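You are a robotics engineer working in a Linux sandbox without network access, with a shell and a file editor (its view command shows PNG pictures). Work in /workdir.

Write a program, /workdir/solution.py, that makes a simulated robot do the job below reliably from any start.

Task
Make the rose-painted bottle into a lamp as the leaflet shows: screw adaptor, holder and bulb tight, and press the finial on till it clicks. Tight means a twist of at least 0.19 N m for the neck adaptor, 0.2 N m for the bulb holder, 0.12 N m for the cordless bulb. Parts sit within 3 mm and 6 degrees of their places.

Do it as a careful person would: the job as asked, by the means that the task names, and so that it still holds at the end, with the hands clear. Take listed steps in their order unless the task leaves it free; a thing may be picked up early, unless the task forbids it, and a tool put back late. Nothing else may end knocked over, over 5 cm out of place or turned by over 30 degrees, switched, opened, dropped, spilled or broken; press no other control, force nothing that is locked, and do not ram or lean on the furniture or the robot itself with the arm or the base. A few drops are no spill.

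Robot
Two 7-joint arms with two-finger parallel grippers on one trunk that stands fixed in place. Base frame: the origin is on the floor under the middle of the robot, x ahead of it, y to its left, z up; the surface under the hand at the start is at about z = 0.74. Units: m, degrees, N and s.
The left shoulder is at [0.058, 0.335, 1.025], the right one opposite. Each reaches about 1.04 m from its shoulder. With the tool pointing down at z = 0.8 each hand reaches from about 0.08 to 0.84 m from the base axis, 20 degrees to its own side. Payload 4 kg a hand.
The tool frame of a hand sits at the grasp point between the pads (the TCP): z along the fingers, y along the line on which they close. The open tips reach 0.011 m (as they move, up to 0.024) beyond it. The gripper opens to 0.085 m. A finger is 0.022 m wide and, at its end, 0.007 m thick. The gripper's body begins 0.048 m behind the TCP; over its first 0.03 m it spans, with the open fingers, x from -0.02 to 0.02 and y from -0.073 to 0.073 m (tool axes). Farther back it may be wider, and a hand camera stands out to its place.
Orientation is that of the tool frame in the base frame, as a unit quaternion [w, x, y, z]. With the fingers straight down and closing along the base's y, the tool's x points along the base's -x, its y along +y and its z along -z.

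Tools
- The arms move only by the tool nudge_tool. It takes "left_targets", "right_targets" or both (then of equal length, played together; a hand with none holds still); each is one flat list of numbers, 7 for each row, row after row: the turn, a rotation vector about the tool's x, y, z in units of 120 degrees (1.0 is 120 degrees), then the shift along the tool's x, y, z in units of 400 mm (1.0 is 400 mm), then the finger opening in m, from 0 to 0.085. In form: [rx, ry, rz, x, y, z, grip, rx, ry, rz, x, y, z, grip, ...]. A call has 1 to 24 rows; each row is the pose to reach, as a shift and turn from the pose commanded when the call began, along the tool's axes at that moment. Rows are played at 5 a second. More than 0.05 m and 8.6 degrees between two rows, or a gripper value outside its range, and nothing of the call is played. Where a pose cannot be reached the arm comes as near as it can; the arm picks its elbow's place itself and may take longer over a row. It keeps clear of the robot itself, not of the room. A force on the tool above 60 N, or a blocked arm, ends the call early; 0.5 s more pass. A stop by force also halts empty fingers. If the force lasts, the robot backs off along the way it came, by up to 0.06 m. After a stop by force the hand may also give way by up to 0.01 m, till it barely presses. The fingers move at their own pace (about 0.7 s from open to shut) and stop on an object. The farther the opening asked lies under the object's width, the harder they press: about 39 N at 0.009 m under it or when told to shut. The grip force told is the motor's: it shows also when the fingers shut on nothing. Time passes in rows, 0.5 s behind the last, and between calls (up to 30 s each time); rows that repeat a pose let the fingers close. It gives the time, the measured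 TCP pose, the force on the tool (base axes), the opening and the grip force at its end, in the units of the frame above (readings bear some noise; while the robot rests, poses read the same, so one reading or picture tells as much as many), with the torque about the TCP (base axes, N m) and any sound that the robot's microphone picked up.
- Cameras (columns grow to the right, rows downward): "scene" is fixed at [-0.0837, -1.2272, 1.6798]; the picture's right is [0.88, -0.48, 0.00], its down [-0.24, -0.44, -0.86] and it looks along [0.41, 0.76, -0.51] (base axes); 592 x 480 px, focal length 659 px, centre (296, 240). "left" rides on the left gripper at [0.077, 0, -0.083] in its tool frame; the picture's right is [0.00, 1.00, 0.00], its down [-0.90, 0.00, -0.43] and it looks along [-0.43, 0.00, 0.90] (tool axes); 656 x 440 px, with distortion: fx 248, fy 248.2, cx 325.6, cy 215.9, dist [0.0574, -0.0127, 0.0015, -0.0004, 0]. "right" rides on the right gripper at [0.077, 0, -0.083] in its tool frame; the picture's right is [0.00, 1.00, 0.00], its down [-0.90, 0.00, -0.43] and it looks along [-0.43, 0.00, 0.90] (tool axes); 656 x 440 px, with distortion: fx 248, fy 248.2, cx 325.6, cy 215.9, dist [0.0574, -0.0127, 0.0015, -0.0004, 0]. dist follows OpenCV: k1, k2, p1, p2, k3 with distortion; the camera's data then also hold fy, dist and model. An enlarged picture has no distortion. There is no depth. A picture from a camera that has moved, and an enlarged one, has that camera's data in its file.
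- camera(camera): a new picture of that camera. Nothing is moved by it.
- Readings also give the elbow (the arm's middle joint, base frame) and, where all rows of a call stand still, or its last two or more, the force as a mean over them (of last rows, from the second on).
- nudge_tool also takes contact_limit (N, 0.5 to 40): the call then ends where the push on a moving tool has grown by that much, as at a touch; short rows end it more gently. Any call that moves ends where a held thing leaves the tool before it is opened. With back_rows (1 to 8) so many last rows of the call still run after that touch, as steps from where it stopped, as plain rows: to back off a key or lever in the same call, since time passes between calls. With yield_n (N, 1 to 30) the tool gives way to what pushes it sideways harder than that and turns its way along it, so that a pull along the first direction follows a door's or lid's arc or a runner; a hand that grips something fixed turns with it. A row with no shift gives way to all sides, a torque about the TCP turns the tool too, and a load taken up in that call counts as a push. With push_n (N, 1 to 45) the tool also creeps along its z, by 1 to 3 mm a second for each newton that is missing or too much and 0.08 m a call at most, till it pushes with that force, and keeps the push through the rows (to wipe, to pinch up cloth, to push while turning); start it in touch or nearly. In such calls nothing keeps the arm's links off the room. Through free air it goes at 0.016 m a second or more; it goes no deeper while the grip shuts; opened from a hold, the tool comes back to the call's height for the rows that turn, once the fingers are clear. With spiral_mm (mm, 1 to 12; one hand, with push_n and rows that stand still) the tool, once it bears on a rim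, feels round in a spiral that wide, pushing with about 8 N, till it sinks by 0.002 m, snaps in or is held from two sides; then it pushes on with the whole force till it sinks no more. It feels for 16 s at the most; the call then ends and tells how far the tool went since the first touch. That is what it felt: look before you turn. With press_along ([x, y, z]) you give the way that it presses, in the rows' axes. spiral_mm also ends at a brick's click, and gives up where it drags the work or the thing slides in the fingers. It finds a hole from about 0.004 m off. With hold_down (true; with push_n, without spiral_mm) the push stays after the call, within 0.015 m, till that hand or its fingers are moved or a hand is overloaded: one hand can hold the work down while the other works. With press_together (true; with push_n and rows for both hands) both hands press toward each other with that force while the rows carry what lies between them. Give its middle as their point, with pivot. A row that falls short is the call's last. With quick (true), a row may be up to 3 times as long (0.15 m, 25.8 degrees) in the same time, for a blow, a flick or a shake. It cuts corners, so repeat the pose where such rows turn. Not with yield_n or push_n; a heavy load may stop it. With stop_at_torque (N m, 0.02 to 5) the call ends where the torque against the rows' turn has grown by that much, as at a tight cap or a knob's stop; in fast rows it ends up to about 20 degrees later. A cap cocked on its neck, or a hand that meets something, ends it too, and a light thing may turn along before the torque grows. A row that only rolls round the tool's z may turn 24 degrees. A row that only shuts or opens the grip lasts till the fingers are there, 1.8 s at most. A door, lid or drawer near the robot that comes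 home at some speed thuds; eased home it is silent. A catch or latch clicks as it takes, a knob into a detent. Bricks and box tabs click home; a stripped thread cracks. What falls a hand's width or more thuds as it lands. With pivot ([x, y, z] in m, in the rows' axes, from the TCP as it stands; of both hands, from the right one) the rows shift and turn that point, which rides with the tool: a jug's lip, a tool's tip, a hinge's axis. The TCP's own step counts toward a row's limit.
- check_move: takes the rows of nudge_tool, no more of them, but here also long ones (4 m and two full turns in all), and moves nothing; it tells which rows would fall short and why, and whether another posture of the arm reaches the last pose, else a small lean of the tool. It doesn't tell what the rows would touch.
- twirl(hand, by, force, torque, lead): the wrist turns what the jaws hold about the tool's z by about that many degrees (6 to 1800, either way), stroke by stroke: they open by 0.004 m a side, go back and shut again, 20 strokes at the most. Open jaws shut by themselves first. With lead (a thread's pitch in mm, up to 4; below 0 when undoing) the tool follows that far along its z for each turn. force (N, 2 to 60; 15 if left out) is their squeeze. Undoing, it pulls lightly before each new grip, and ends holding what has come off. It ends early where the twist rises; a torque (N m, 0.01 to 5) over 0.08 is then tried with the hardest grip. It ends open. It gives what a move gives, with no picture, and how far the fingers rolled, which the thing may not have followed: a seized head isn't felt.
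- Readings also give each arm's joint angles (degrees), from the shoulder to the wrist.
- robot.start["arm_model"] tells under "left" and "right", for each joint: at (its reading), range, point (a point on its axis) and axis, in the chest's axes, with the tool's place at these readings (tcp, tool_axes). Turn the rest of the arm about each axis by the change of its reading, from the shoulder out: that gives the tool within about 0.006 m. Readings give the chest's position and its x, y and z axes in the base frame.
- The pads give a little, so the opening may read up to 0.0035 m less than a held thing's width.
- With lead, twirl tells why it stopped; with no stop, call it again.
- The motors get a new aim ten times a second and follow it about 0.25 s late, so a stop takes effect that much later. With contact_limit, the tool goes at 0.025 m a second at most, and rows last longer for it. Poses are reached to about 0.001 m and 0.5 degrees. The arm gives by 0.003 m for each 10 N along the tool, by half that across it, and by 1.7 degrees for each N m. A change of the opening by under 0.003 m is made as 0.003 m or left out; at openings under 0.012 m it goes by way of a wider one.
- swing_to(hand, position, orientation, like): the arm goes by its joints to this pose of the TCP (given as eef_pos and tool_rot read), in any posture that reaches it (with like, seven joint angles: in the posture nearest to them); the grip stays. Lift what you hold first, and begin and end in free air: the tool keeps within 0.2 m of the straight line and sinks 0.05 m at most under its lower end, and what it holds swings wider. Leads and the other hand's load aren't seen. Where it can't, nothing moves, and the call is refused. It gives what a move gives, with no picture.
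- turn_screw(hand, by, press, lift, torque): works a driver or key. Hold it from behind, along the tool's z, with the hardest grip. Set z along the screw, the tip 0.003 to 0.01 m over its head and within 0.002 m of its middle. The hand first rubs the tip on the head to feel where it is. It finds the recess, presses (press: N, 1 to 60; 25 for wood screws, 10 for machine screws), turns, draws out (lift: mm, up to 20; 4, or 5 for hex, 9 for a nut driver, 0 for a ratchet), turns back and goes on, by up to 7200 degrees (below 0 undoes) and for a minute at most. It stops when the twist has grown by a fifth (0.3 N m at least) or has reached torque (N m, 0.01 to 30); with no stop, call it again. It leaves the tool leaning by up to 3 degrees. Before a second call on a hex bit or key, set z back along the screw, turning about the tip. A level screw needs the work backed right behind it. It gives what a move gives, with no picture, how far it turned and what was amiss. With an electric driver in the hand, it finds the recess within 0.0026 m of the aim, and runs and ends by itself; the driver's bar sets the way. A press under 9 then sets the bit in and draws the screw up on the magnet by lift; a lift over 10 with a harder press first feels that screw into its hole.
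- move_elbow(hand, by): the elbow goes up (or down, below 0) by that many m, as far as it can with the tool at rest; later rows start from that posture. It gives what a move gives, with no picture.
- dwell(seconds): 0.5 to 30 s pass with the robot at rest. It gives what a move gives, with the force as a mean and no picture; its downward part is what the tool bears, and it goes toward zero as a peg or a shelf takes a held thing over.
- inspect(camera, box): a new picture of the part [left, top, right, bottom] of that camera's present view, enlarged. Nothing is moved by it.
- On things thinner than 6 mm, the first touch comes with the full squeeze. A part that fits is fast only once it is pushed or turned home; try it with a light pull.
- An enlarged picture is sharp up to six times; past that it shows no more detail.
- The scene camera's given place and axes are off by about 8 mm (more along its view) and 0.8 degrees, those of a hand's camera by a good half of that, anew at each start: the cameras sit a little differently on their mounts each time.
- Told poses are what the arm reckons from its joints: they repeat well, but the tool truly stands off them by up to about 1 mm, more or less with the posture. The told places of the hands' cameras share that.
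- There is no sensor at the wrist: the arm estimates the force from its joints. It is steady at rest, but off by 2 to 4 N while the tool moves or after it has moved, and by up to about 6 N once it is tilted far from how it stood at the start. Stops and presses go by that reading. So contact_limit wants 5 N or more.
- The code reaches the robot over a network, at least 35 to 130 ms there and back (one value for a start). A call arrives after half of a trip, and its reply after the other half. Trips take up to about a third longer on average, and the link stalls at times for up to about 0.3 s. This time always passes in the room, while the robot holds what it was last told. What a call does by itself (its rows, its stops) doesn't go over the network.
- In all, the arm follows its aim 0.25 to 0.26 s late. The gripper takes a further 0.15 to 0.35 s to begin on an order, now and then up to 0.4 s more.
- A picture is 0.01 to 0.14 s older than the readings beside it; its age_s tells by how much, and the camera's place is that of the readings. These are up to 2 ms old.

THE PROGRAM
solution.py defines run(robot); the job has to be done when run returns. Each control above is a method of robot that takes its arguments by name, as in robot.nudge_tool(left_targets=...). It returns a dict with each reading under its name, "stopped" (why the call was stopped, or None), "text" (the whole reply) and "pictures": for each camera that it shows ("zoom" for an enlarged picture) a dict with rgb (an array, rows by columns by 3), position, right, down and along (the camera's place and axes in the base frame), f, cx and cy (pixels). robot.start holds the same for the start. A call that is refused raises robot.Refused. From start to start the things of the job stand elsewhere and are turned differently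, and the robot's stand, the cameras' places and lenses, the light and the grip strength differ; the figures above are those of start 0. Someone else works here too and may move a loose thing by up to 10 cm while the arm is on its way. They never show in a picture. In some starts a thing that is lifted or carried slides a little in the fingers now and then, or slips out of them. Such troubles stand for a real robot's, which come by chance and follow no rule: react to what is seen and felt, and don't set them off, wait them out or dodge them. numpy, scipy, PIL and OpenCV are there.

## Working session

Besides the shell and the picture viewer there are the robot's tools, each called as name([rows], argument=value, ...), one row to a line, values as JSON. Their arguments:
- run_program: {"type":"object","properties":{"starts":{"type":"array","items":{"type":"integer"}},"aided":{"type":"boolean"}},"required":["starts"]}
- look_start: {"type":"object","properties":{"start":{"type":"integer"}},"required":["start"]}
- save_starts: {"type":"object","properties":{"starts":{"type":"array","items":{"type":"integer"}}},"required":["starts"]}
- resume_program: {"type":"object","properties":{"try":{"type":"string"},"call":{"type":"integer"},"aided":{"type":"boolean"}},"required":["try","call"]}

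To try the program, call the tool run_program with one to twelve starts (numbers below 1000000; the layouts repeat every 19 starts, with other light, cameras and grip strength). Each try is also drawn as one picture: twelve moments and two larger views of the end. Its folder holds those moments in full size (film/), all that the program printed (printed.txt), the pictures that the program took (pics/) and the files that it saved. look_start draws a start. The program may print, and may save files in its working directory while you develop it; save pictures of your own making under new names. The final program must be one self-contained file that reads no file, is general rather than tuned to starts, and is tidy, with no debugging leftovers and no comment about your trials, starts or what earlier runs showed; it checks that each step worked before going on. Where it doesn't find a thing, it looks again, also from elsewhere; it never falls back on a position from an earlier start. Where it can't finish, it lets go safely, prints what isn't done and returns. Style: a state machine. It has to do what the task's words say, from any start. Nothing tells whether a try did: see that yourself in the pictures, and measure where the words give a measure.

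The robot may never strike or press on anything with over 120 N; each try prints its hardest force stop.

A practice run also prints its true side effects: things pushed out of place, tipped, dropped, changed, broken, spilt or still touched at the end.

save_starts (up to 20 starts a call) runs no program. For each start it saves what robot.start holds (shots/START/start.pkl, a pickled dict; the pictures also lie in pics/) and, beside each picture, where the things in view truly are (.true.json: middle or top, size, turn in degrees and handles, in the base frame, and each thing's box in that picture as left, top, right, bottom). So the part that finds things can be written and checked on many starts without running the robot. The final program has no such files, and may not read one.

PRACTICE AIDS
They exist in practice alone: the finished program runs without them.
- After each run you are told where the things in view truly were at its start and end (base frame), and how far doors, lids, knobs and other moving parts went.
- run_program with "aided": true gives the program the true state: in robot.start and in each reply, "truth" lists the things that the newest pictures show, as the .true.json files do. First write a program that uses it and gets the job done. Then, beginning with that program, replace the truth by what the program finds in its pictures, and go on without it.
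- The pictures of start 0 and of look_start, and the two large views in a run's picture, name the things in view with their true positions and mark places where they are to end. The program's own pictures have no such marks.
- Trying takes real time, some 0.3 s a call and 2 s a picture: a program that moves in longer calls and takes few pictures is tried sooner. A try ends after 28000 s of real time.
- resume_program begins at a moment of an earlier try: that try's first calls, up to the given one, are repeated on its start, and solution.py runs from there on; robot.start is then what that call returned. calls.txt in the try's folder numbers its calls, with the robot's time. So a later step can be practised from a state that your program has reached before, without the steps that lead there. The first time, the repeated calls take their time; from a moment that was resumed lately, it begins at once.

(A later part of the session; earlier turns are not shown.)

```bash
cd /workdir && cat src/g_world.py src/h_arm.py src/i_plan.py
```

```text
# ---------------------------------------------------------------- what is known of the table

class Part:
    """One part of the kit: its pose (None while unknown or in a hand), and whether it has its place in the lamp."""

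    def __init__(self, kind):
        self.kind, self.pose, self.mounted = kind, None, False

    @property
    def middle(self):
        return apply(self.pose, self.kind.middle)


class World:
    """The board, the parts, and the heights of all other things on the table, which are called clutter."""
    CORNER, CELLS, STEP, TALLEST = np.array([0.0, -0.9, TABLE]), (120, 180, 45), 0.01, 0.27
    TRUNK = placed([Box((-400, -120, 0), (70, 120, 2000))], np.eye(4))

    def __init__(self, kinds):
        self.parts, self.board = [Part(kind) for kind in kinds], None
        self.map_clutter([])

    def body(self, without=(), near=None):
        """The solids of board and parts, or of those parts that are near a point."""
        found = [] if self.board is None else placed(BOARD, self.board)
        for part in self.parts:
            if part.pose is not None and part not in without and (near is None or norm(part.middle - near) < 0.17):
                found += part.kind.at(part.pose)
        return found

    def ground(self, points):
        on_board = (np.abs(apply(inv(self.board), points)[..., :2]) < BOARD[0].high[:2]).all(-1)
        return np.where(on_board, BOARD_TOP, TABLE)

    def room(self, points, without=()):
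        """Distance of points from the table and all known things."""
        return np.minimum(clearance(self.body(without) + self.TRUNK, points), points[..., 2] - TABLE)

    def clutter(self, points):
        """Distance of points from the clutter, below 0 inside it."""
        cells = np.moveaxis((points - self.CORNER) / self.STEP, -1, 0)
        return ndimage.map_coordinates(self.field, cells, order=1, mode='nearest')

    def map_clutter(self, views):
        """What has not been seen through, down to the bare table or a known part, is clutter, and so is all behind it."""
        points = self.CORNER + np.moveaxis(np.indices(self.CELLS), 0, -1) * self.STEP
        front = 0.2 if self.board is None else self.board[0, 3] + BOARD[0].low[0]
        solid = (points[..., 0] > front) & (points[..., 2] < TABLE + self.TALLEST)
        for view in views:
            known = view.cover([apply(part.pose, part.kind.skin) for part in self.parts if part.pose is not None])
            bare = cv2.morphologyEx((view.tones['table'] > 0.5).astype(np.float32), cv2.MORPH_OPEN, np.ones((7, 7)))
            bare = cv2.morphologyEx(np.maximum(bare, cv2.dilate(known, np.ones((9, 9)))), cv2.MORPH_CLOSE, np.ones((37, 37)))
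            pixels, seen = view.sees(points[solid])
            solid[solid] = seen * sample(bare, pixels) < 0.5
        solid = np.logical_and.accumulate(solid, 2)
        solid = np.logical_or.accumulate(ndimage.binary_opening(solid, np.ones((3, 3, 1))), 0)
        self.field = (ndimage.distance_transform_edt(~solid) - ndimage.distance_transform_edt(solid)) * self.STEP

    def shift_lamp(self, T):
        """Moves all that stands on the foot by T."""
        for part in self.parts:
            if part.mounted:
                part.pose = T @ part.pose
# ---------------------------------------------------------------- the arms

class Trouble(Exception):
    """A step went wrong."""


class Arm:
    """One arm with its hand and camera: readings, straight moves, pictures, and free paths through the air."""
    SWIVELS, FLIPS = np.radians(np.arange(-100, 101, 20)), np.array([1.0, -1.0])
    MARGIN = 0.025

    def __init__(self, robot, name, world):
        self.robot, self.name, self.world, self.other = robot, name, world, None
        self.side = 1 if name == 'left' else -1
        self.chain = Chain(robot.start['arm_model'][name], np.array(robot.start['chest position']))
        self.lens = robot.start['pictures'][name]
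        self.mount, self.wood, self.bias = MOUNT, (0, 0), np.zeros(3)
        self.grip, self.part, self.hold = WIDE, None, None
        self.random = np.random.default_rng(0)
        self.read(robot.start)

    def read(self, reply):
        position, turn, self.q, self.opening, self.force, self.moment = (np.array(reply[f'{self.name}_{key}'], float) for key in (
            'eef_pos', 'tool_rot', 'joint angles', 'opening', 'ft_force', 'moment'))
        self.pose = pose(position + self.bias, Rotation.from_quat(np.roll(turn, -1)).as_matrix())

    def call(self, control, **arguments):
        reply = getattr(self.robot, control)(**arguments)
        self.read(reply)
        self.other.read(reply)
        return reply

    # Straight moves

    def play(self, rows, base, **options):
        """Plays tool poses as rows from the base pose; returns why the call was stopped, if it was."""
        steps = [np.r_[rotvec(D[:3, :3]) / 120, D[:3, 3] / 0.4, self.grip] for D in inv(base) @ np.array(rows)]
        return self.call('nudge_tool', **{f'{self.name}_targets': np.concatenate(steps).round(6).tolist()}, **options)['stopped']

    def slide(self, goal, row=0.03, **options):
        """Moves the tool along a straight line in rows of at most this length; returns why it was stopped, if it was."""
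        distance, turn = apart(self.pose, goal)
        count = int(max(distance / row, turn / 7)) + 1
        rows = [between(self.pose, goal, k / count) for k in range(count + 1)]
        for k in range(0, count, 24):
            stopped = self.play(rows[k + 1:k + 25], rows[k], **options)
            if stopped:
                return stopped
        return None

    def move(self, goal, within=3 * MM, row=0.03):
        """Moves the tool through free air, and corrects what is left over."""
        for _ in range(4):
            stopped = self.slide(goal, row)
            if stopped:
                raise Trouble(f'the {self.name} arm was stopped: {stopped}')
            distance, turn = apart(self.pose, goal)
            if distance < within and turn < 0.3 + within / MM / 2:
                return
        if distance > within + 2 * MM or turn > 3:
            raise Trouble(f'the {self.name} arm falls short')

    def feel(self, goal, row=5 * MM, limit=6):
        """Moves the tool till it touches something; returns how far it is short of the goal."""
        way = unit(goal[:3, 3] - self.pose[:3, 3])
        self.slide(goal, row, contact_limit=limit)
        return float((goal[:3, 3] - self.pose[:3, 3]) @ way)

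        self.grip = opening
        self.play([self.pose], self.pose)

    # Pictures

    def shoot(self, box):
        """An enlarged picture and the tool's pose; the camera's data give that more finely than the readings."""
        picture = self.robot.inspect(camera=self.name, box=[int(edge) for edge in box])['pictures']['zoom']
        axes = Rotation.from_matrix(np.c_[picture['right'], picture['down'], picture['along']]).as_matrix()
        tool = pose(picture['position'], axes) @ inv(MOUNT)
        self.bias, self.pose = self.bias + tool[:3, 3] - self.pose[:3, 3], tool
        return picture

    def frame(self, points):
        """The box of the camera's picture that holds the points (tool frame)."""
        local = apply(inv(MOUNT), points)
        pixels = self.lens['f'] * local[:, :2] / np.maximum(local[:, 2:], 0.03) + (self.lens['cx'], self.lens['cy'])
        size = np.array(self.lens['rgb'].shape[1::-1])
        half = np.clip(np.ptp(pixels, axis=0) / 2 + 18, 37, size / 2)
        middle = np.clip((pixels.min(0) + pixels.max(0)) / 2, half, size - half)
        return np.r_[middle - half, middle + half]

    def own(self):
        """The solids of the hand and of what it holds, in the tool frame."""
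        if self.part is None:
            return hand_solids(self.grip)
        return hand_solids(self.opening) + self.part.kind.at(self.hold)

    def look(self, points=None):
        """A view of the points, or a wide view."""
        picture = self.shoot((106, 0, 546, 298) if points is None else self.frame(apply(inv(self.pose), points)))
        return View(picture, self.pose @ self.mount, moved(self.own(), self.pose), self.wood)

    def look_at_load(self):
        """A view, in the tool frame, of the part in the hand."""
        picture = self.shoot(self.frame(apply(self.hold, self.part.kind.skin)))
        return View(picture, self.mount, hand_solids(self.opening), self.wood)

    # Clearance

    def balls(self):
        """Balls (x, y, z, radius) that fill the hand and what it holds, in the tool frame."""
        if self.part is None:
            return hand_balls(self.grip)
        return np.concatenate([hand_balls(self.opening), self.part.kind.balls(self.hold)])

    def body(self):
        """The whole arm as an obstacle."""
        balls, links = self.balls(), np.concatenate([self.chain.forward(self.q)[1], self.chain.column])
        return [(Balls(balls[balls[:, 3] > 4 * MM]), self.pose), (Balls(np.c_[links, np.full(len(links), LINK_RADIUS)]), np.eye(4))]

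    def room(self, centres, radii, shy=True, without=()):
        """The clearance of balls from things, and with shy from the other arm, which is given a wider berth."""
        room = np.minimum(self.world.room(centres, without), self.world.clutter(centres) + 0.01)
        if shy:
            room = np.minimum(room, clearance(self.other.body(), centres, 0.13) - 0.02)
        return room - radii

    def arm_room(self, T, links, shy=True):
        """The clearance of the links from things, and of wrist and hand from the arm's own column and upper arm."""
        hand = apply(T, [(0, 0, -0.02), (0, 0, -0.1), (0.06, 0, -0.11), (0, 0, -0.19)])
        near = np.concatenate([np.broadcast_to(self.chain.column, links.shape[:-2] + (5, 3)), links[..., :4, :]], -2)
        own = norm(np.concatenate([hand, links[..., 9:, :]], -2)[..., None, :] - near[..., None, :, :]).min((-1, -2)) - 2 * LINK_RADIUS
        return np.minimum(own, self.room(links, LINK_RADIUS, shy).min(-1))

    def posture_room(self, q):
        (T, links), balls = self.chain.forward(q), self.balls()
        return np.minimum(self.arm_room(T, links), self.room(apply(T, balls[:, :3]), balls[:, 3]).min(-1))

    # Postures and paths

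    def postures(self, paths, shy=True, haste=0.4):
        """For each short path of tool poses (paths, poses, 4, 4): the best posture for its first pose, and that one's cost."""
        q, room = self.chain.inverse(paths[:, None, None], self.SWIVELS[:, None, None], self.FLIPS[:, None])
        room = np.where(np.abs(q - q[..., :1, :]).max((-1, -2)) < 75, room.min(-1), -1)
        bent = np.abs(q[..., [1, 5]]).min((-1, -2))
        q = q[..., 0, :]
        cost = np.where(room > 2, 2 * ramp(-room, -25, 0) ** 2 + 0.5 * ramp(-bent, -25, 0) + haste * np.abs(q - self.q).max(-1) / 90
                        + 0.3 * (self.SWIVELS[:, None] - 0.4 * self.side) ** 2, np.inf)
        able = np.isfinite(cost)
        if able.any():
            gap = self.arm_room(*self.chain.forward(q[able]), shy)
            cost[able] += np.where(gap > -0.02, 4 * ramp(-gap, -0.04, 0.02) ** 2, np.inf)
        cost, q = cost.reshape(len(paths), -1), q.reshape(len(paths), -1, 7)
        return q[np.arange(len(paths)), cost.argmin(1)], cost.min(1)

    def reaches(self, tools, q):
        """Which tool poses the arm reaches by a short move from a posture."""
        swivel, flip = self.chain.manner(q)
        found, room = self.chain.inverse(tools[..., None, :, :], swivel + np.array([-0.2, 0, 0.2]), flip)
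        return ((room > 3) & (np.abs(found - q).max(-1) < 60)).any(-1)

    def route(self, goal):
        """Postures from the present one to the goal, with free straight joint moves between them."""
        ends = np.array([self.q, goal])
        nodes = [ends]
        for q in ends:
            T = self.chain.forward(q)[0]
            rises = [h * UP + back * unit(flat(self.chain.shoulder - T[:3, 3])) for h in (0.05, 0.12, 0.25) for back in (0, 0.1)]
            raised, room = self.chain.inverse(shifted(T, np.array(rises + [-0.06 * T[:3, 2]])), *self.chain.manner(q))
            nodes.append(raised[room > 2])
        spread = np.array([25, 20, 20, 20, 25, 25, 25]) * self.random.normal(size=(150, 7)) * self.random.uniform(0.5, 1.8, (150, 1))
        between_ends = self.q + self.random.uniform(0, 1, (150, 1)) * (goal - self.q) + spread - (0, 12, 0, 0, 0, 0, 0)
        nodes = np.concatenate(nodes + [between_ends.clip(self.chain.low + 5, self.chain.high - 5)])
        end_room = self.posture_room(ends)

        def free(q):
            slack = end_room[:, None] - 3 * MM + 0.6 * MM * np.maximum(np.abs(q - ends[:, None])[..., :6].max(-1) - 3, 0)
            return self.posture_room(q) >= np.minimum(self.MARGIN, slack.min(0))

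        nodes = nodes[free(nodes)]
        lengths = cdist(nodes, nodes, 'chebyshev') + 0.3 * cdist(nodes, nodes) + 20
        checked = set()
        for _ in range(400):
            before = dijkstra(lengths, indices=0, return_predecessors=True)[1]
            if before[1] < 0:
                break
            path = [1]
            while path[0]:
                path.insert(0, before[path[0]])
            for a, b in zip(path, path[1:]):
                if (a, b) not in checked and not free(np.linspace(nodes[a], nodes[b], 2 + int(np.abs(nodes[a] - nodes[b]).max() / 2))).all():
                    lengths[a, b] = lengths[b, a] = np.inf
                    break
                checked.add((a, b))
            else:
                return nodes[path]
        raise Trouble(f'the {self.name} arm finds no free way')

    def pieces(self, start, end):
        """A straight joint move, cut so that the tool keeps close to a straight line in each piece."""
        line = self.chain.forward(np.linspace(start, end, 11))[0][:, :3, 3]
        if norm(line - np.linspace(line[0], line[-1], 11)).max() < 0.1 and line[:, 2].min() > line[[0, -1], 2].min() - 0.025:
            return [end]
        return self.pieces(start, (start + end) / 2) + self.pieces((start + end) / 2, end)

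    def travel(self, goal, like):
        """Goes round all obstacles to a tool pose, in the manner of a posture."""
        q, room = self.chain.inverse(goal, *self.chain.manner(like))
        q = q if room > 1 else like
        line = np.array([between(self.pose, goal, share) for share in np.linspace(0, 1, 9)])
        balls = self.balls()
        if np.abs(q - self.q).max() < 45:
            room = self.room(apply(line, balls[:, :3]), balls[:, 3]).min(-1)
            if self.reaches(line, self.q).all() and room.min() > min(room[0] - MM, room[-1] - MM, self.MARGIN):
                return self.move(goal)
        route = self.route(q)
        stops = [stop for a, b in zip(route, route[1:]) for stop in self.pieces(a, b)]
        for stop in stops:
            T = goal if stop is stops[-1] else self.chain.forward(stop)[0]
            stopped = self.call('swing_to', hand=self.name, position=(T[:3, 3] - self.bias).tolist(), like=stop.tolist(),
                                orientation=np.roll(Rotation.from_matrix(T[:3, :3]).as_quat(), 1).tolist())['stopped']
            if stopped:
                raise Trouble(f'the {self.name} arm was stopped: {stopped}')

    def go_to_best(self, tools, costs=0):
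        """Travels to the most convenient of several tool poses."""
        balls = self.balls()
        q, cost = self.postures(tools[:, None])
        cost = cost + costs + 5 * ramp(-self.room(apply(tools, balls[:, :3]), balls[:, 3]).min(-1), -self.MARGIN, 0.02)
        if not np.isfinite(cost.min()):
            raise Trouble(f'the {self.name} arm cannot reach there')
        self.travel(tools[cost.argmin()], q[cost.argmin()])

    def park(self):
        """Takes the arm out of the other one's way."""
        place = np.array([0.33, 0.52 * self.side, 1.1])
        if norm(self.pose[:3, 3] - place) > 0.05:
            self.go_to_best(np.array([pose(place, rot(UP, yaw) @ DOWN) for yaw in range(0, 360, 20)]))

    def overlook(self, point, height):
        """Brings the camera to where its wide view shows the table round a point, from about this far above it."""
        sight = unit(MOUNT[:3, :3] @ (0, -0.25, 1))
        tools, costs = [], []
        for lean, yaw in itertools.product((-15, 0, 15, 30, 45), range(0, 360, 30)):
            ray = rot(np.cross(flat(point - self.chain.shoulder), UP), lean) @ -UP
            R = align(rot(UP, yaw) @ DOWN @ sight, ray) @ rot(UP, yaw) @ DOWN
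            tools.append(pose(point + ray * height / ray[2] - R @ MOUNT[:3, 3], R))
            costs.append((lean / 25) ** 2)
        self.go_to_best(np.array(tools), np.array(costs))
# ---------------------------------------------------------------- grasps

ROUND, SQUARE, TWO_WAYS = range(0, 360, 15), range(0, 360, 90), (0, 180)
ANY_TILT = range(-165, 181, 15)
STAND_OFF, LIFT, HOVER = 0.04, 0.06, 0.012


class Grip:
    """Ways to pinch a part at a point (mm): the width there, the opening to come with, how far the fingertips may go past
    the point, and the tool's tilts and yaws in the part's frame. A tilt above 0 puts the camera on top."""

    def __init__(self, kind, point, width, opening, bites, tilts=ANY_TILT, yaws=ROUND):
        self.kind, self.point, self.width, self.opening = kind, np.array(point) * MM, width * MM, opening * MM
        self.bites, self.tilts, self.yaws = bites, tilts, yaws

    def choices(self):
        """Tool poses in the part's frame (yaws, choices, 4, 4), and the cost and the tilt of each choice."""
        tools, costs, tilts = [], [], []
        for tilt, bite, aside in itertools.product(self.tilts, self.bites, (0, -4, 4)):
            R = rot(Y, tilt) @ DOWN
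            tool = pose(self.point - R @ (aside * MM, 0, tip(self.width) - bite * MM), R)
            balls = np.concatenate([hand_balls(self.opening), hand_balls(self.width)[PAD_BALLS:]])
            path = np.array([tool @ along(-back) for back in (0, 0.015, 0.03)])
            if (clearance(self.kind.body, apply(path, balls[:, :3])) - balls[:, 3]).min() > 1.5 * MM:
                tools.append(tool)
                costs.append(1.5 * (1 - bite / max(self.bites)) ** 2 + 0.1 * abs(aside))
                tilts.append(tilt)
        return np.array([pose(R=rot(UP, yaw)) @ np.array(tools) for yaw in self.yaws]), np.array(costs), np.array(tilts)


GRIPS = [
    Grip(BOTTLE, (0, 0, 142), 26.5, 50, (18,), range(-30, 46, 15)),
    Grip(BOTTLE, (0, 0, 62), 58, 85, (12, 17, 22), (45, 60, 75, 90, 105, -60, -75, -90)),
    Grip(ADAPTOR, (0, 0, 8.5), 35, 49, (5, 8, 11)),
    Grip(DISH, (0, 0, 5.5), 42, 54, (2, 3, 4.3)),
    Grip(BLACK_BEAD, (0, 0, 6.5), 29, 41, (2.5, 4, 5.3)),
    Grip(WHITE_BEAD, (0, 0, 6.5), 29, 41, (2.5, 4, 5.3)),
    Grip(BASE, (0, 36.25, 13), 9.5, 22, (3, 5, 7.5), yaws=SQUARE),
    Grip(BASE, (0, -36.25, 13), 9.5, 22, (3, 5, 7.5), yaws=SQUARE),
    Grip(HOLDER, (0, 0, 26), 30, 42, (4, 7, 10)),
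    Grip(BULB, (0, 0, 35.3), 35, 48, (5, 8, 11)),
    Grip(PANEL, (0, 0, 79), 3, 17, (8, 12), yaws=TWO_WAYS),
    Grip(ROOF, (0, 0, 28), 22, 36, (3, 5, 7.5)),
    Grip(FINIAL, (0, 0, 16), 20, 32, (2.5, 4, 6, 8)),
]


def hand_cost(world, tools, grip, without=()):
    """The cost of coming to each tool pose with the open hand and closing it there: 0 with ample room, infinite with none."""
    wide, shut = hand_balls(grip.opening), hand_balls(grip.width)[:PAD_BALLS]
    balls = np.concatenate([shut, wide] + [wide[PAD_BALLS - 8:] - (0, 0, back, 0) for back in (0.02, 0.04)])
    behind = np.maximum(tip(grip.width) - np.r_[shut[:, 2], wide[:, 2], np.tile(wide[PAD_BALLS - 8:, 2], 2)], 0)
    cost = np.full(len(tools), np.inf)
    able = (world.room(apply(tools, shut[:, :3]), without) - shut[:, 3]).min(-1, initial=1) > 0.6 * MM
    centres = apply(tools[able], balls[:, :3])
    tight = (world.room(centres, without) - balls[:, 3] - 0.02 * behind).min(-1, initial=1)
    ample = ((world.room(centres + 5 * MM * UP, without) - balls[:, 3]) / (5 * MM + 0.1 * behind)).min(-1, initial=1)
    clutter = (world.clutter(centres) - balls[:, 3]).min(-1, initial=1)
    cost[able] = np.where(tight > 0.5 * MM, 4 * (1 - ample) ** 2 + 40 * np.maximum(0.01 - clutter, 0), np.inf)
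    return cost


def place_costs(arm, grip, tools, rise, shy=False, haste=0.0, without=()):
    """For tool poses at which a part sits in its place: the posture at the given height over it, and the cost."""
    cost = hand_cost(arm.world, tools, grip, without) + 0.3 * (angle(tools[:, :3, 2], -UP) / 45) ** 2 + 1.5 * np.maximum(-tools[:, 2, 0], 0)
    q, able = np.zeros((len(tools), 7)), np.isfinite(cost)
    if able.any():
        paths = np.stack([shifted(tools[able], (rise + 0.01) * UP), tools[able], tools[able] @ along(-STAND_OFF)], 1)
        q[able], effort = arm.postures(paths, shy, haste)
        cost[able] += effort
        if shy:
            balls = hand_balls(grip.opening)
            room = (clearance(arm.other.body(), apply(paths, balls[:, :3]), 0.13) - balls[:, 3]).min((-1, -2))
            cost[able] += np.where(room > 0.02, 4 * ramp(-room, -0.06, -0.02), np.inf)
    return q, cost


Way = collections.namedtuple('Way', 'cost arm grip tool q')


def best_way(arms, part, seats, rise, haste=0.3, avoid=()):
    """The best arm and grasp (tool pose in the part's frame) to take a part and bring it to one of its seats."""
    world, best = arms[0].world, Way(np.inf, *[None] * 4)
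    gap = world.room(apply(part.pose, part.kind.skin), [part]).min()
    rested = shifted(part.pose, -np.clip(gap, -3 * MM, 3 * MM) * UP * (part.kind is not PANEL))
    for grip in (grip for grip in GRIPS if grip.kind is part.kind):
        tools, costs, tilts = grip.choices
        picks = rested @ tools
        lean = angle(picks[..., :3, 2], -UP)
        cost = np.where(lean < 62, costs + 0.6 * (lean / 45) ** 2, np.inf)
        for failed in avoid:
            cost += 2 * (angle(picks[..., :3, 0], failed[:3, 0]) < 25)
        able = np.isfinite(cost)
        cost[able] += hand_cost(world, picks[able], grip, [part])
        short = [(yaw, np.flatnonzero(tilts == tilt)[cost[yaw, tilts == tilt].argmin()]) for yaw in range(len(tools)) for tilt in set(tilts)]
        short = sorted((k for k in short if np.isfinite(cost[k])), key=lambda k: cost[k])[:120]
        for arm in arms if short else ():
            at = np.array([picks[k] for k in short])
            q, effort = arm.postures(np.stack([at @ along(-STAND_OFF), at, shifted(at, LIFT * UP)], 1), False, haste)
            placing = {}
            for n in np.argsort(effort + [cost[k] for k in short]):
                k = short[n]
                if effort[n] + cost[k] < best.cost:
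                    if k[1] not in placing:
                        placing[k[1]] = place_costs(arm, grip, seats @ tools[0, k[1]], rise)[1].min()
                    if effort[n] + cost[k] + placing[k[1]] < best.cost:
                        best = Way(effort[n] + cost[k] + placing[k[1]], arm, grip, tools[k], q[n])
    return best


def vantages(arm, base, like, points, others):
    """Two tool poses near the base pose that show the points well and from different sides, the nearer one last."""
    shifts = grid((0.06, 0.06, 0.03), 0.03) + 0.03 * UP
    tools, balls = shifted(base, shifts), arm.balls()

    def room(poses):
        return arm.room(apply(poses, balls[:, :3]), balls[:, 3]).min(-1)

    least = min(room(base) - MM, 0.015)
    local = apply(np.linalg.inv(tools), points)
    sight = apply(inv(arm.mount), local)
    seen = (np.abs(sight[..., :2]) < sight[..., 2:] * (1.0, 0.75)).all(-1)
    seen &= ~hidden(arm.own(), local.reshape(-1, 3), arm.mount[:3, 3]).reshape(seen.shape)
    eyes = (tools @ arm.mount)[:, :3, 3]
    worth = np.array([(mask & ~hidden(others, points, eye)).mean() for mask, eye in zip(seen, eyes)])
    worth = worth / max(worth.max(), 0.1)
    able = arm.reaches(tools, like) & (np.minimum(room(tools), room(shifted(base, shifts / 2))) > least) | (norm(shifts) == 0)
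    last = np.where(able, worth - 4 * norm(shifts), -9).argmax()
    able &= room(shifted(base, (shifts + shifts[last]) / 2)) > least
    parallax = angle(eyes - points.mean(0), eyes[last] - points.mean(0))
    first = np.where(able, worth * (0.4 + 0.6 * ramp(parallax, 0, 25)) - 1.5 * norm(shifts), -9).argmax()
    return tools[[first, last]]
```

```bash
cd /workdir && cat src/j_job.py dev/z_dev.py dev/build.py
```

```text
# ---------------------------------------------------------------- the job

class Step:
    """One step of the leaflet: a part, the kind it goes on, its seat there (mm), how far above the seat it begins to enter
    and comes to rest by itself (mm), the yaws it may have, and for a thread the twist to reach (N m)."""

    def __init__(self, kind, on, seat, rise, rest=0.0, yaws=ROUND, twist=None, turn=0):
        self.kind, self.on, self.rise, self.rest, self.yaws, self.twist = kind, on, rise * MM, rest * MM, yaws, twist
        self.seat = pose(R=rot(UP, turn)) @ pose(np.array(seat) * MM)


STEPS = [
    Step(BOTTLE, FOOT, (0, 0, 12), 16),
    Step(ADAPTOR, BOTTLE, (0, 0, 137), 13, 6, twist=0.3),
    Step(DISH, ADAPTOR, (0, 0, 17), 63),
    Step(BLACK_BEAD, ADAPTOR, (0, 0, 25.5), 54.5),
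    Step(WHITE_BEAD, ADAPTOR, (0, 0, 38.5), 41.5),
    Step(BLACK_BEAD, ADAPTOR, (0, 0, 51.5), 28.5),
    Step(BASE, ADAPTOR, (0, 0, 64.5), 15.5),
    Step(HOLDER, ADAPTOR, (0, 0, 68), 12, 6, twist=0.3),
    Step(BULB, HOLDER, (0, 0, 22), 12, 6, twist=0.2),
    *(Step(PANEL, BASE, (0, 36.15, 3.5), 14.1, yaws=TWO_WAYS, turn=turn) for turn in SQUARE),
    Step(ROOF, BASE, (0, 0, 84.5), 7, yaws=SQUARE),
    Step(FINIAL, ROOF, (0, 0, 33), 8),
]
RESTS = {FOOT: [0], BOTTLE: [0, 90], ROOF: [0], BASE: [0], ADAPTOR: [101], DISH: [0], HOLDER: [0], BULB: [72],
         WHITE_BEAD: [0], BLACK_BEAD: [0], FINIAL: [90]}
SURVEY = [(0.42, 0.08), (0.66, 0.1), (0.64, 0.36), (0.4, 0.34)]
THREAD_GRIPS = {
    ADAPTOR: Grip(ADAPTOR, (0, 0, 14), 35, 46, (3.5,), (0,)),
    HOLDER: Grip(HOLDER, (0, 0, 26), 30, 41, (8,), (0,)),
    BULB: Grip(BULB, (0, 0, 35.3), 35, 46, (10,), (0,)),
}
STEADY_GRIP = Grip(BOTTLE, (0, 0, 65), 58, 85, (20,), (75, 90))


class Job:
    """The state machine. Each state is a method that returns the next one."""

    def __init__(self, robot):
        self.robot = robot
        self.world = World([step.kind for step in STEPS] + [FOOT])
        self.arms = [Arm(robot, name, self.world) for name in ('right', 'left')]
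        self.arms[0].other, self.arms[1].other = self.arms[::-1]
        self.index, self.arm, self.grip, self.helper, self.troubles = 0, None, None, None, 0

    def run(self):
        state = self.survey
        while state:
            try:
                state = state()
            except (Trouble, self.robot.Refused) as trouble:
                print(f'{self.part.kind.name}: {trouble}')
                state = self.recover

    @property
    def step(self):
        return STEPS[self.index]

    @property
    def part(self):
        return self.world.parts[self.index]

    def first(self, kind):
        return next(part for part in self.world.parts if part.kind is kind)

    def seats(self):
        """The poses that the part of this step may have in the lamp."""
        return np.array([self.first(self.step.on).pose @ self.step.seat @ pose(R=rot(UP, yaw)) for yaw in self.step.yaws])

    # States

    def survey(self):
        """Calibrates the hand cameras, and finds board, parts and clutter."""
        world, views = self.world, []
        for arm in self.arms:
            arm.other.park()
            trust, own = 0, []
            for x, y in SURVEY:
                arm.overlook(np.array([x, y * arm.side, TABLE]), 0.43)
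                if trust < 0.88:
                    mount, hue, score = calibrate(arm.shoot((140, 205, 510, 440)), arm.opening)
                    if score > trust:
                        arm.mount, grey, trust = mount, hue, score
                own.append(arm.look())
            arm.wood = wood_hue(own, grey)
            for view in own:
                view.wood = arm.wood
            views += own
        board = find_board(views, (0.15, -0.65), (0.9, 0.65))
        if board.score < 0.55:
            raise Trouble('the rack with the panels is not to be seen')
        world.board = board.pose
        for part, slot in zip((part for part in world.parts if part.kind is PANEL), RACK):
            part.pose = world.board @ slot
        low, high = world.board[:3, 3] + (-0.27, -0.58, 0), world.board[:3, 3] + (0.36, 0.58, 0)
        for least, kind in itertools.product((0.65, 0.42), RESTS):
            for part in world.parts:
                if part.kind is kind and part.pose is None:
                    found = search(kind, views, world, low, high, RESTS[kind])
                    if found and found[0].score > least:
                        part.pose = found[0].pose
        world.map_clutter(views)
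        return self.pick

    def pick(self):
        """Looks closely at the part of this step, takes it and lifts it."""
        part, rise = self.part, self.step.rise + HOVER
        if part.pose is None:
            raise Trouble('not found')
        way = best_way(self.arms, part, self.seats(), rise)
        if way.arm is None:
            raise Trouble('no way to take it')
        arm = self.arm = way.arm
        if self.helper is arm or self.helper and not (self.step.twist or part.kind is PANEL):
            self.dismiss_helper()
        if not self.helper:
            arm.other.park()
        for _ in range(3):
            arm.set_grip(way.grip.opening)
            planned = part.pose @ way.tool
            if not self.locate(arm, part, planned @ along(-STAND_OFF), way.q):
                raise Trouble('it is not where it was')
            way = best_way([arm], part, self.seats(), rise, haste=2.0)
            if way.arm is None:
                raise Trouble('no way to take it')
            distance, turn = apart(planned, part.pose @ way.tool)
            if distance < 0.025 and turn < 25 and way.grip.opening == arm.grip:
                break
        self.grip, tool = way.grip, part.pose @ way.tool
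        self.take(arm, way.grip, tool, way.q)
        arm.part, arm.hold, part.pose = part, inv(arm.pose) @ part.pose, None
        arm.move(shifted(arm.pose, LIFT * UP), row=0.015)
        self.check_hold(arm)
        return self.place

    def place(self):
        """Brings the part over its place, lines it up there and lowers it till it rests."""
        arm, part, step, mate = self.arm, self.part, self.step, self.first(self.step.on)
        seats = self.seats()
        q, cost = place_costs(arm, self.grip, seats @ inv(arm.hold), step.rise + HOVER, True, 0.3)
        if not np.isfinite(cost.min()):
            raise Trouble('no way to put it in its place')
        seat = inv(mate.pose) @ seats[cost.argmin()]

        def over(height):
            return mate.pose @ seat @ along(height) @ inv(arm.hold)

        def height():
            return (inv(mate.pose @ seat) @ arm.pose @ arm.hold)[2, 3]

        if not self.locate(arm, mate, over(step.rise + HOVER), q[cost.argmin()]):
            raise Trouble(f'the {mate.kind.name} is not where it was')
        arm.move(over(step.rise + HOVER))
        self.check_hold(arm)
        arm.move(over(step.rise + 3 * MM), within=0.25 * MM)
        arm.feel(over(step.rise - 4 * MM), row=MM)
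        print('entry', height() / MM, step.rise / MM, arm.force)
        if height() > step.rise - 2.5 * MM:
            raise Trouble('it does not enter')
        if height() > step.rest + 8 * MM:
            arm.feel(over(step.rest + 3 * MM))
        arm.feel(over(step.rest - 4 * MM), row=MM)
        print('rest', height() / MM, step.rest / MM, arm.force)
        if abs(height() - step.rest) > 3 * MM:
            raise Trouble('it does not go home')
        part.pose, part.mounted = mate.pose @ seat @ along(height()), True
        self.let_go(arm, self.grip)
        return self.screw if step.twist else self.check

    def screw(self):
        """Takes the part from above and twirls it tight, while the other hand steadies the bottle."""
        part, step, grip = self.part, self.step, THREAD_GRIPS[self.part.kind]
        tools = grip.choices[0][:, 0]
        ways = []
        for arm in self.arms:
            q, cost = place_costs(arm, grip, part.pose @ tools, 0.02, haste=0.3, without=[part])
            cost = cost + (arm is not self.arm) + np.abs(q[:, 6]) / 200
            ways.append(Way(cost.min(), arm, grip, tools[cost.argmin()], q[cost.argmin()]))
        way = min(ways, key=lambda way: way.cost)
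        if not np.isfinite(way.cost):
            raise Trouble('no way to turn it')
        arm = self.arm = way.arm
        if self.helper is arm:
            self.dismiss_helper()
        if not self.helper and norm(arm.other.pose[:3, 3] - part.middle) < 0.3:
            arm.other.park()
        arm.set_grip(grip.opening)
        arm.travel(part.pose @ way.tool @ along(-STAND_OFF), way.q)
        self.steady(arm.other)
        if not self.locate(arm, part, part.pose @ way.tool @ along(-0.025), way.q):
            raise Trouble('it is not where it was')
        self.take(arm, grip, part.pose @ way.tool, arm.q)
        for _ in range(3):
            reply = arm.call('twirl', hand=arm.name, by=1080, force=25, torque=step.twist, lead=3)
            if reply['stopped']:
                break
        self.let_go(arm, grip)
        self.helper.set_grip(WIDE)
        part.pose = self.first(step.on).pose @ step.seat
        return self.check

    def check(self):
        """Looks whether the part sits in its place."""
        part, arm = self.part, self.arm
        others = self.world.body([part], part.middle)
        found = match(part.kind, [part.pose], [arm.look(apply(part.pose, part.kind.skin))], (MM, MM, 3 * MM), 2, 3 * MM, others)
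        print('check', found.score, apart(found.pose, part.pose))
        self.index += 1
        return self.pick if self.index < len(STEPS) else None

    def recover(self):
        return None

    # Skills

    def locate(self, arm, part, base, like):
        """Fits a part anew from two views near a tool pose; tells whether it was there."""
        kind, others, views = part.kind, self.world.body([part], part.middle), []
        points = apply(part.pose, kind.skin)
        if part.mounted and arm.part:
            points = points[kind.skin[:, 2] > kind.height - 0.04]
        points = points[clearance(others, points) > -MM][::1 + len(points) // 100]
        for tool in vantages(arm, base, like, points, others):
            arm.travel(tool, like)
            views.append(arm.look(points))
            found = self.refit(part, views[-1:], others)
            if found.score < 0.35:
                return False
        found = self.refit(part, views, others, found.pose)
        if part.mounted:
            self.world.shift_lamp(found.pose @ inv(part.pose))
        else:
            part.pose = found.pose if kind.sides else levelled(found.pose)
        return found.score > 0.35

    def refit(self, part, views, others, start=None):
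        """The best fit of a part near its last pose."""
        kind, start = part.kind, part.pose if start is None else start
        if part.mounted:
            return match(kind, [start], views, 2 * MM, (0.3, 0.3, 5), 2 * MM, others)
        found = match(kind, [start], views, 4 * MM, 10, 3 * MM, others)
        if found.score < 0.65:
            middle = apply(start, kind.middle)
            starts = [turned(start, rot(axis, a), middle) for axis in (X, Y, UP) for a in (-15, 15)] + [start]
            starts = [drawn(kind, T, views, grid((0.012, 0.012, 0), 0.0015), others) for T in starts]
            found = max(found, match(kind, starts, views, 4 * MM, 15, 3 * MM, others), key=lambda f: f.score)
        if angle(found.pose[:3, 2], UP) < 6:
            upright = turned(found.pose, align(found.pose[:3, 2], UP), apply(found.pose, kind.middle))
            level = match(kind, [upright], views, 4 * MM, (0.05, 0.05, 5), MM, others)
            found = level if level.score > found.score - 0.04 else found
        return found

    def take(self, arm, grip, tool, like):
        """Comes down the tool's axis to a grasp and closes the hand."""
        arm.travel(tool @ along(-min(STAND_OFF, apart(arm.pose, tool)[0])), like)
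        if arm.feel(tool) > 2 * MM:
            arm.slide(arm.pose @ along(-0.02))
            raise Trouble('the hand meets something')
        if apart(arm.pose, tool)[0] > 0.4 * MM:
            arm.slide(tool)
        arm.set_grip(0.0)
        if not -4 * MM < arm.opening - grip.width < 3 * MM:
            self.let_go(arm, grip)
            raise Trouble('the grasp missed')

    def let_go(self, arm, grip):
        arm.set_grip(grip.opening)
        arm.part = None
        arm.move(arm.pose @ along(-STAND_OFF), row=0.015)

    def check_hold(self, arm):
        """Measures how the part lies in the hand."""
        kind, view = arm.part.kind, arm.look_at_load()
        found = match(kind, [arm.hold], [view], (1.5 * MM, MM, MM), (2, 6, 2), 2 * MM)
        if found.score < 0.35:
            raise Trouble('it is not in the hand')
        arm.hold = found.pose

    def steady(self, arm):
        """Holds the bottle from the side, so that it cannot turn or tip."""
        bottle = self.first(BOTTLE)
        if self.helper is not arm:
            tools = bottle.pose @ STEADY_GRIP.choices[0].reshape(-1, 4, 4)
            q, cost = arm.postures(np.stack([tools @ along(-0.07), tools], 1))
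            cost = cost + hand_cost(self.world, tools, STEADY_GRIP, [bottle]) + np.tile(STEADY_GRIP.choices[1], len(ROUND))
            cost = cost + 1.5 * (1 + arm.side * tools[:, 1, 2]) - 3 * tools[:, 2, 2]
            if not np.isfinite(cost.min()):
                raise Trouble('no way to steady the bottle')
            tool = inv(bottle.pose) @ tools[cost.argmin()]
            arm.set_grip(WIDE)
            if not self.locate(arm, bottle, bottle.pose @ tool @ along(-0.07), q[cost.argmin()]):
                raise Trouble('the bottle is not where it was')
            arm.move(bottle.pose @ tool @ along(-0.06))
            self.helper = arm
            self.take(arm, STEADY_GRIP, bottle.pose @ tool, arm.q)
        else:
            arm.set_grip(0.0)

    def dismiss_helper(self):
        arm, self.helper = self.helper, None
        arm.set_grip(WIDE)
        arm.move(arm.pose @ along(-0.08))


def run(robot):
    Job(robot).run()

# ======== DEV ONLY ========
import pickle, time, base64, zlib, traceback, os
np.set_printoptions(precision=2, suppress=True, linewidth=200)
class Log:
    def __init__(s, robot):
        s.r=robot; s.start=robot.start; s.Refused=robot.Refused; s.n=SNAP['n'] if SNAP else 0; s.t=0; s.truth=[]; s.pics=0; s.wait=0
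    def __getattr__(s, name):
        def f(**kw):
            t0=time.time(); s.n+=1
            r=getattr(s.r,name)(**kw); s.wait+=time.time()-t0
            s.t=r.get('t',s.t)
            if r.get('truth'): s.truth=r['truth']
            if name in('inspect','camera'): s.pics+=1
            extra=[l for l in r['text'].split('\n') if l and not l.startswith(('t:','left_','right_','chest','stopped','truth')) and 'joints allow' not in l] if name not in('inspect','camera') else []
            if r.get('stopped') or extra or VERBOSE:
                h=kw.get('hand') or kw.get('camera') or ('left' if 'left_targets' in kw else 'right')
                say(name,h,'STOP' if r.get('stopped') else '',(r.get('stopped') or '')[:150],extra,r.get(h+'_eef_pos'),'F',r.get(h+'_ft_force'),'M',r.get(h+'_moment'),'o',r.get(h+'_opening'))
            return r
        return f
VERBOSE=False
_print=print
def say(*a):
    with open('log.txt','a') as f: _print(f'[{LOG.n} {LOG.t:.0f}s]',*[round(float(x),2) if isinstance(x,float) else x for x in a],file=f)
def print(*a):
    say('PRINT',*a)
    if len(a)==1: _print(f'[{LOG.n} {LOG.t:.0f}s]',*a,flush=True)
def overlay(view,body,others=()):
    im=(255*(view.rgb/255.)**0.7).astype(np.uint8); pts,n,rim=contour(body,view,others,300)
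    for p,r in zip(view.project(pts),rim): cv2.circle(im,(int(round(p[0])),int(round(p[1]))),1,(255,0,0) if r else (0,255,255),-1)
    return im
def save(name,ims): cv2.imwrite(f'o{LOG.n:04d}_{name.replace(" ","_")}.jpg',np.hstack(ims)[...,::-1])
def true_of(kind,p):
    c=[t for t in LOG.truth if kind.name.split()[-1] in t['name'].split()[-1]]
    if not c: return ''
    t=min(c,key=lambda t:norm(p-t['centre'])); return f"true-fit {(t['centre']-p)*1e3} tilt {t['tilt']} yaw {t['yaw']}"
_match=match; LAST={}
def match(kind,starts,views,slack,tilt,reach,others=(),keep=2):
    f=_match(kind,starts,views,slack,tilt,reach,others,keep); LAST.update(kind=kind,views=views,others=others,fit=f,start=starts[0]); return f
def wrap(cls,name,after):
    old=getattr(cls,name)
    def new(self,*a,**k):
        before=dict(hold=a[0].hold if a and isinstance(a[0],Arm) else None)
        try: r=old(self,*a,**k)
        except Trouble:
            after(self,None,before,*a); raise
        after(self,r,before,*a); return r
    setattr(cls,name,new)
def after_refit(job,f,b,part,views,others,start=None):
    m=apply(f.pose,part.kind.middle); d=(m-part.middle)*1e3
    say(' fit',part.kind.name,len(views),'score',f.score,f.points,'moved',d,'tilt',angle(f.pose[:3,2],UP),'yaw',bearing(f.pose[:3,0]),'spread',f.spread*1e3,true_of(part.kind,m) if len(views)>1 else '')
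    if len(views)>1 or f.score<0.5: save(part.kind.name,[overlay(v,part.kind.at(f.pose),others) for v in views])
    if KEEP and len(views)>1: pickle.dump(dict(kind=part.kind.name,pose=f.pose,views=[(v.rgb,v.f,v.centre,v.camera,v.wood) for v in views],truth=LOG.truth),open(f'v{LOG.n:04d}.pkl','wb'))
def after_hold(job,r,b,arm):
    f=LAST['fit']; k=LAST['kind']; d=(apply(f.pose,k.middle)-apply(b['hold'],k.middle))*1e3
    say(' hold',k.name,'score',f.score,f.points,'moved',d,'turned',rotvec(f.pose[:3,:3]@b['hold'][:3,:3].T),'o',float(arm.opening)*1e3,'middle',apply(f.pose,k.middle)*1e3)
    save('hold_'+k.name,[overlay(v,k.at(f.pose)) for v in LAST['views']])
    if KEEP: pickle.dump(dict(kind=k.name,pose=f.pose,start=b['hold'],opening=arm.opening,views=[(v.rgb,v.f,v.centre,v.camera,v.wood) for v in LAST['views']]),open(f'h{LOG.n:04d}.pkl','wb'))
KEEP=False
wrap(Job,'refit',after_refit); wrap(Job,'check_hold',after_hold)
_best=best_way
def best_way(arms,part,*a,**k):
    t0=time.time(); w=_best(arms,part,*a,**k)
    if w.arm: T=part.pose@w.tool; say(' way',part.kind.name,w.arm.name,'cost',float(w.cost),'lean',float(angle(T[:3,2],-UP)),'tilt',float(angle(w.tool[:3,2],-UP)*np.sign(w.tool[2,0]+1e-6)),'q',w.q.round(),'cpu',time.time()-t0)
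    return w
_cal=calibrate
def calibrate(p,o):
    M,g,s=_cal(p,o); F=inv(MOUNT)@M; say(' calibrate',s,np.radians(rotvec(F[:3,:3]))*1e3,F[:3,3]*1e3); return M,g,s
_route=Arm.route
def route(self,goal):
    t0=time.time(); r=_route(self,goal)
    if len(r)>2 or time.time()-t0>1: say(' route',self.name,len(r),'cpu',time.time()-t0)
    return r
Arm.route=route
ALL=GRIPS+list(THREAD_GRIPS.values())
def snapshot(job,state):
    W=job.world; arm=lambda a:None if a is None else job.arms.index(a)
    plain={k:v for k,v in vars(job).items() if k not in('robot','world','arms','arm','grip','helper') and not callable(v)}
    d=dict(n=LOG.n,state=state,plain=plain,arm=arm(job.arm),helper=arm(job.helper),grip=None if job.grip is None else ALL.index(job.grip),board=W.board,
        heights=(W.field<0).sum(2).astype(np.uint8),parts=[{k:v for k,v in vars(p).items() if k!='kind'} for p in W.parts],
        arms=[dict(mount=a.mount,wood=a.wood,bias=a.bias,grip=a.grip,hold=a.hold,part=None if a.part is None else W.parts.index(a.part)) for a in job.arms],
        start={**{k:v for k,v in LOG.start.items() if k not in('pictures','truth','text')},'pictures':{h:{**{k:v for k,v in LOG.start['pictures'][h].items()},'rgb':np.zeros((440,656,3),np.uint8)} for h in('left','right')}})
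    open(f's{LOG.n:04d}_{job.index}_{state}.snap','wb').write(zlib.compress(pickle.dumps(d)))
def restore(job,d):
    W=job.world; arm=lambda i:None if i is None else job.arms[i]
    vars(job).update(d['plain']); job.arm=arm(d['arm']); job.helper=arm(d['helper']); job.grip=None if d['grip'] is None else ALL[d['grip']]; W.board=d['board']
    solid=np.arange(W.CELLS[2])<d['heights'][...,None]; W.field=(ndimage.distance_transform_edt(~solid)-ndimage.distance_transform_edt(solid))*W.STEP
    for p,v in zip(W.parts,d['parts']): vars(p).update(v)
    for a,v in zip(job.arms,d['arms']): vars(a).update(v); a.part=None if v['part'] is None else W.parts[v['part']]
    job.arms[0].call('dwell',seconds=0.5)
def experiment(job): return 'go on'
STOP_AT=None
def run(robot):
    global LOG
    LOG=Log(robot); t0=time.time()
    if SNAP: LOG.start=SNAP['start']
    job=Job(LOG); first=SNAP['state'] if SNAP else 'survey'
    if SNAP: restore(job,SNAP)
    def staged(name,old):
        def new():
            if LOG.n and (not SNAP or LOG.n>SNAP['n']+1): snapshot(job,name)
            if STOP_AT==(job.index,name): return None
            say('==',name,job.index,job.part.kind.name if job.index<len(STEPS) else '',f'real {time.time()-t0:.0f} wait {LOG.wait:.0f}')
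            r=old()
            if name=='survey': say('parts',[(p.kind.name,p.middle.round(3).tolist() if p.pose is not None else None) for p in job.world.parts if p.kind is not PANEL])
            return r
        return new
    for name in STATES: setattr(job,name,staged(name,getattr(job,name)))
    if first!='survey': job.survey=getattr(job,first)
    try:
        if experiment(job)=='go on': job.run()
    except Exception: traceback.print_exc(file=__import__('sys').stdout)
    print(f'END index {job.index} real {time.time()-t0:.0f} wait {LOG.wait:.0f} pics {LOG.pics}')
STATES=[n for n in('survey','find','pick','place','screw','press','check','recover','finish','inspect','regrasp','give_up') if hasattr(Job,n)]
"""build.py [final] [snap=PATH] [x=FILE] [stop=INDEX,STATE] [set=CODE]"""
import sys,glob,base64
a=dict((x.split('=',1)+[''])[:2] for x in sys.argv[1:])
s='\n\n'.join(open(f).read().rstrip('\n')+'\n' for f in sorted(glob.glob('/workdir/src/*.py')))
if 'final' not in a:
    s+=open('/workdir/dev/z_dev.py').read()
    if 'snap' in a:
        f=glob.glob(a['snap']); assert len(f)==1,f
        s+=f"\nSNAP=pickle.loads(zlib.decompress(base64.b64decode({base64.b64encode(open(f[0],'rb').read())!r})))\n"; print(f[0])
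    else: s+='\nSNAP=None\n'
    if 'x' in a: s+=open(a['x']).read()
    if 'stop' in a: i,n=a['stop'].split(','); s+=f"\nSTOP_AT=({i},{n!r})\n"
    if 'set' in a: s+='\n'+a['set']+'\n'
open('/workdir/solution.py','w').write(s); compile(s,'solution.py','exec'); print(len(s.split('\n')),'lines')
```

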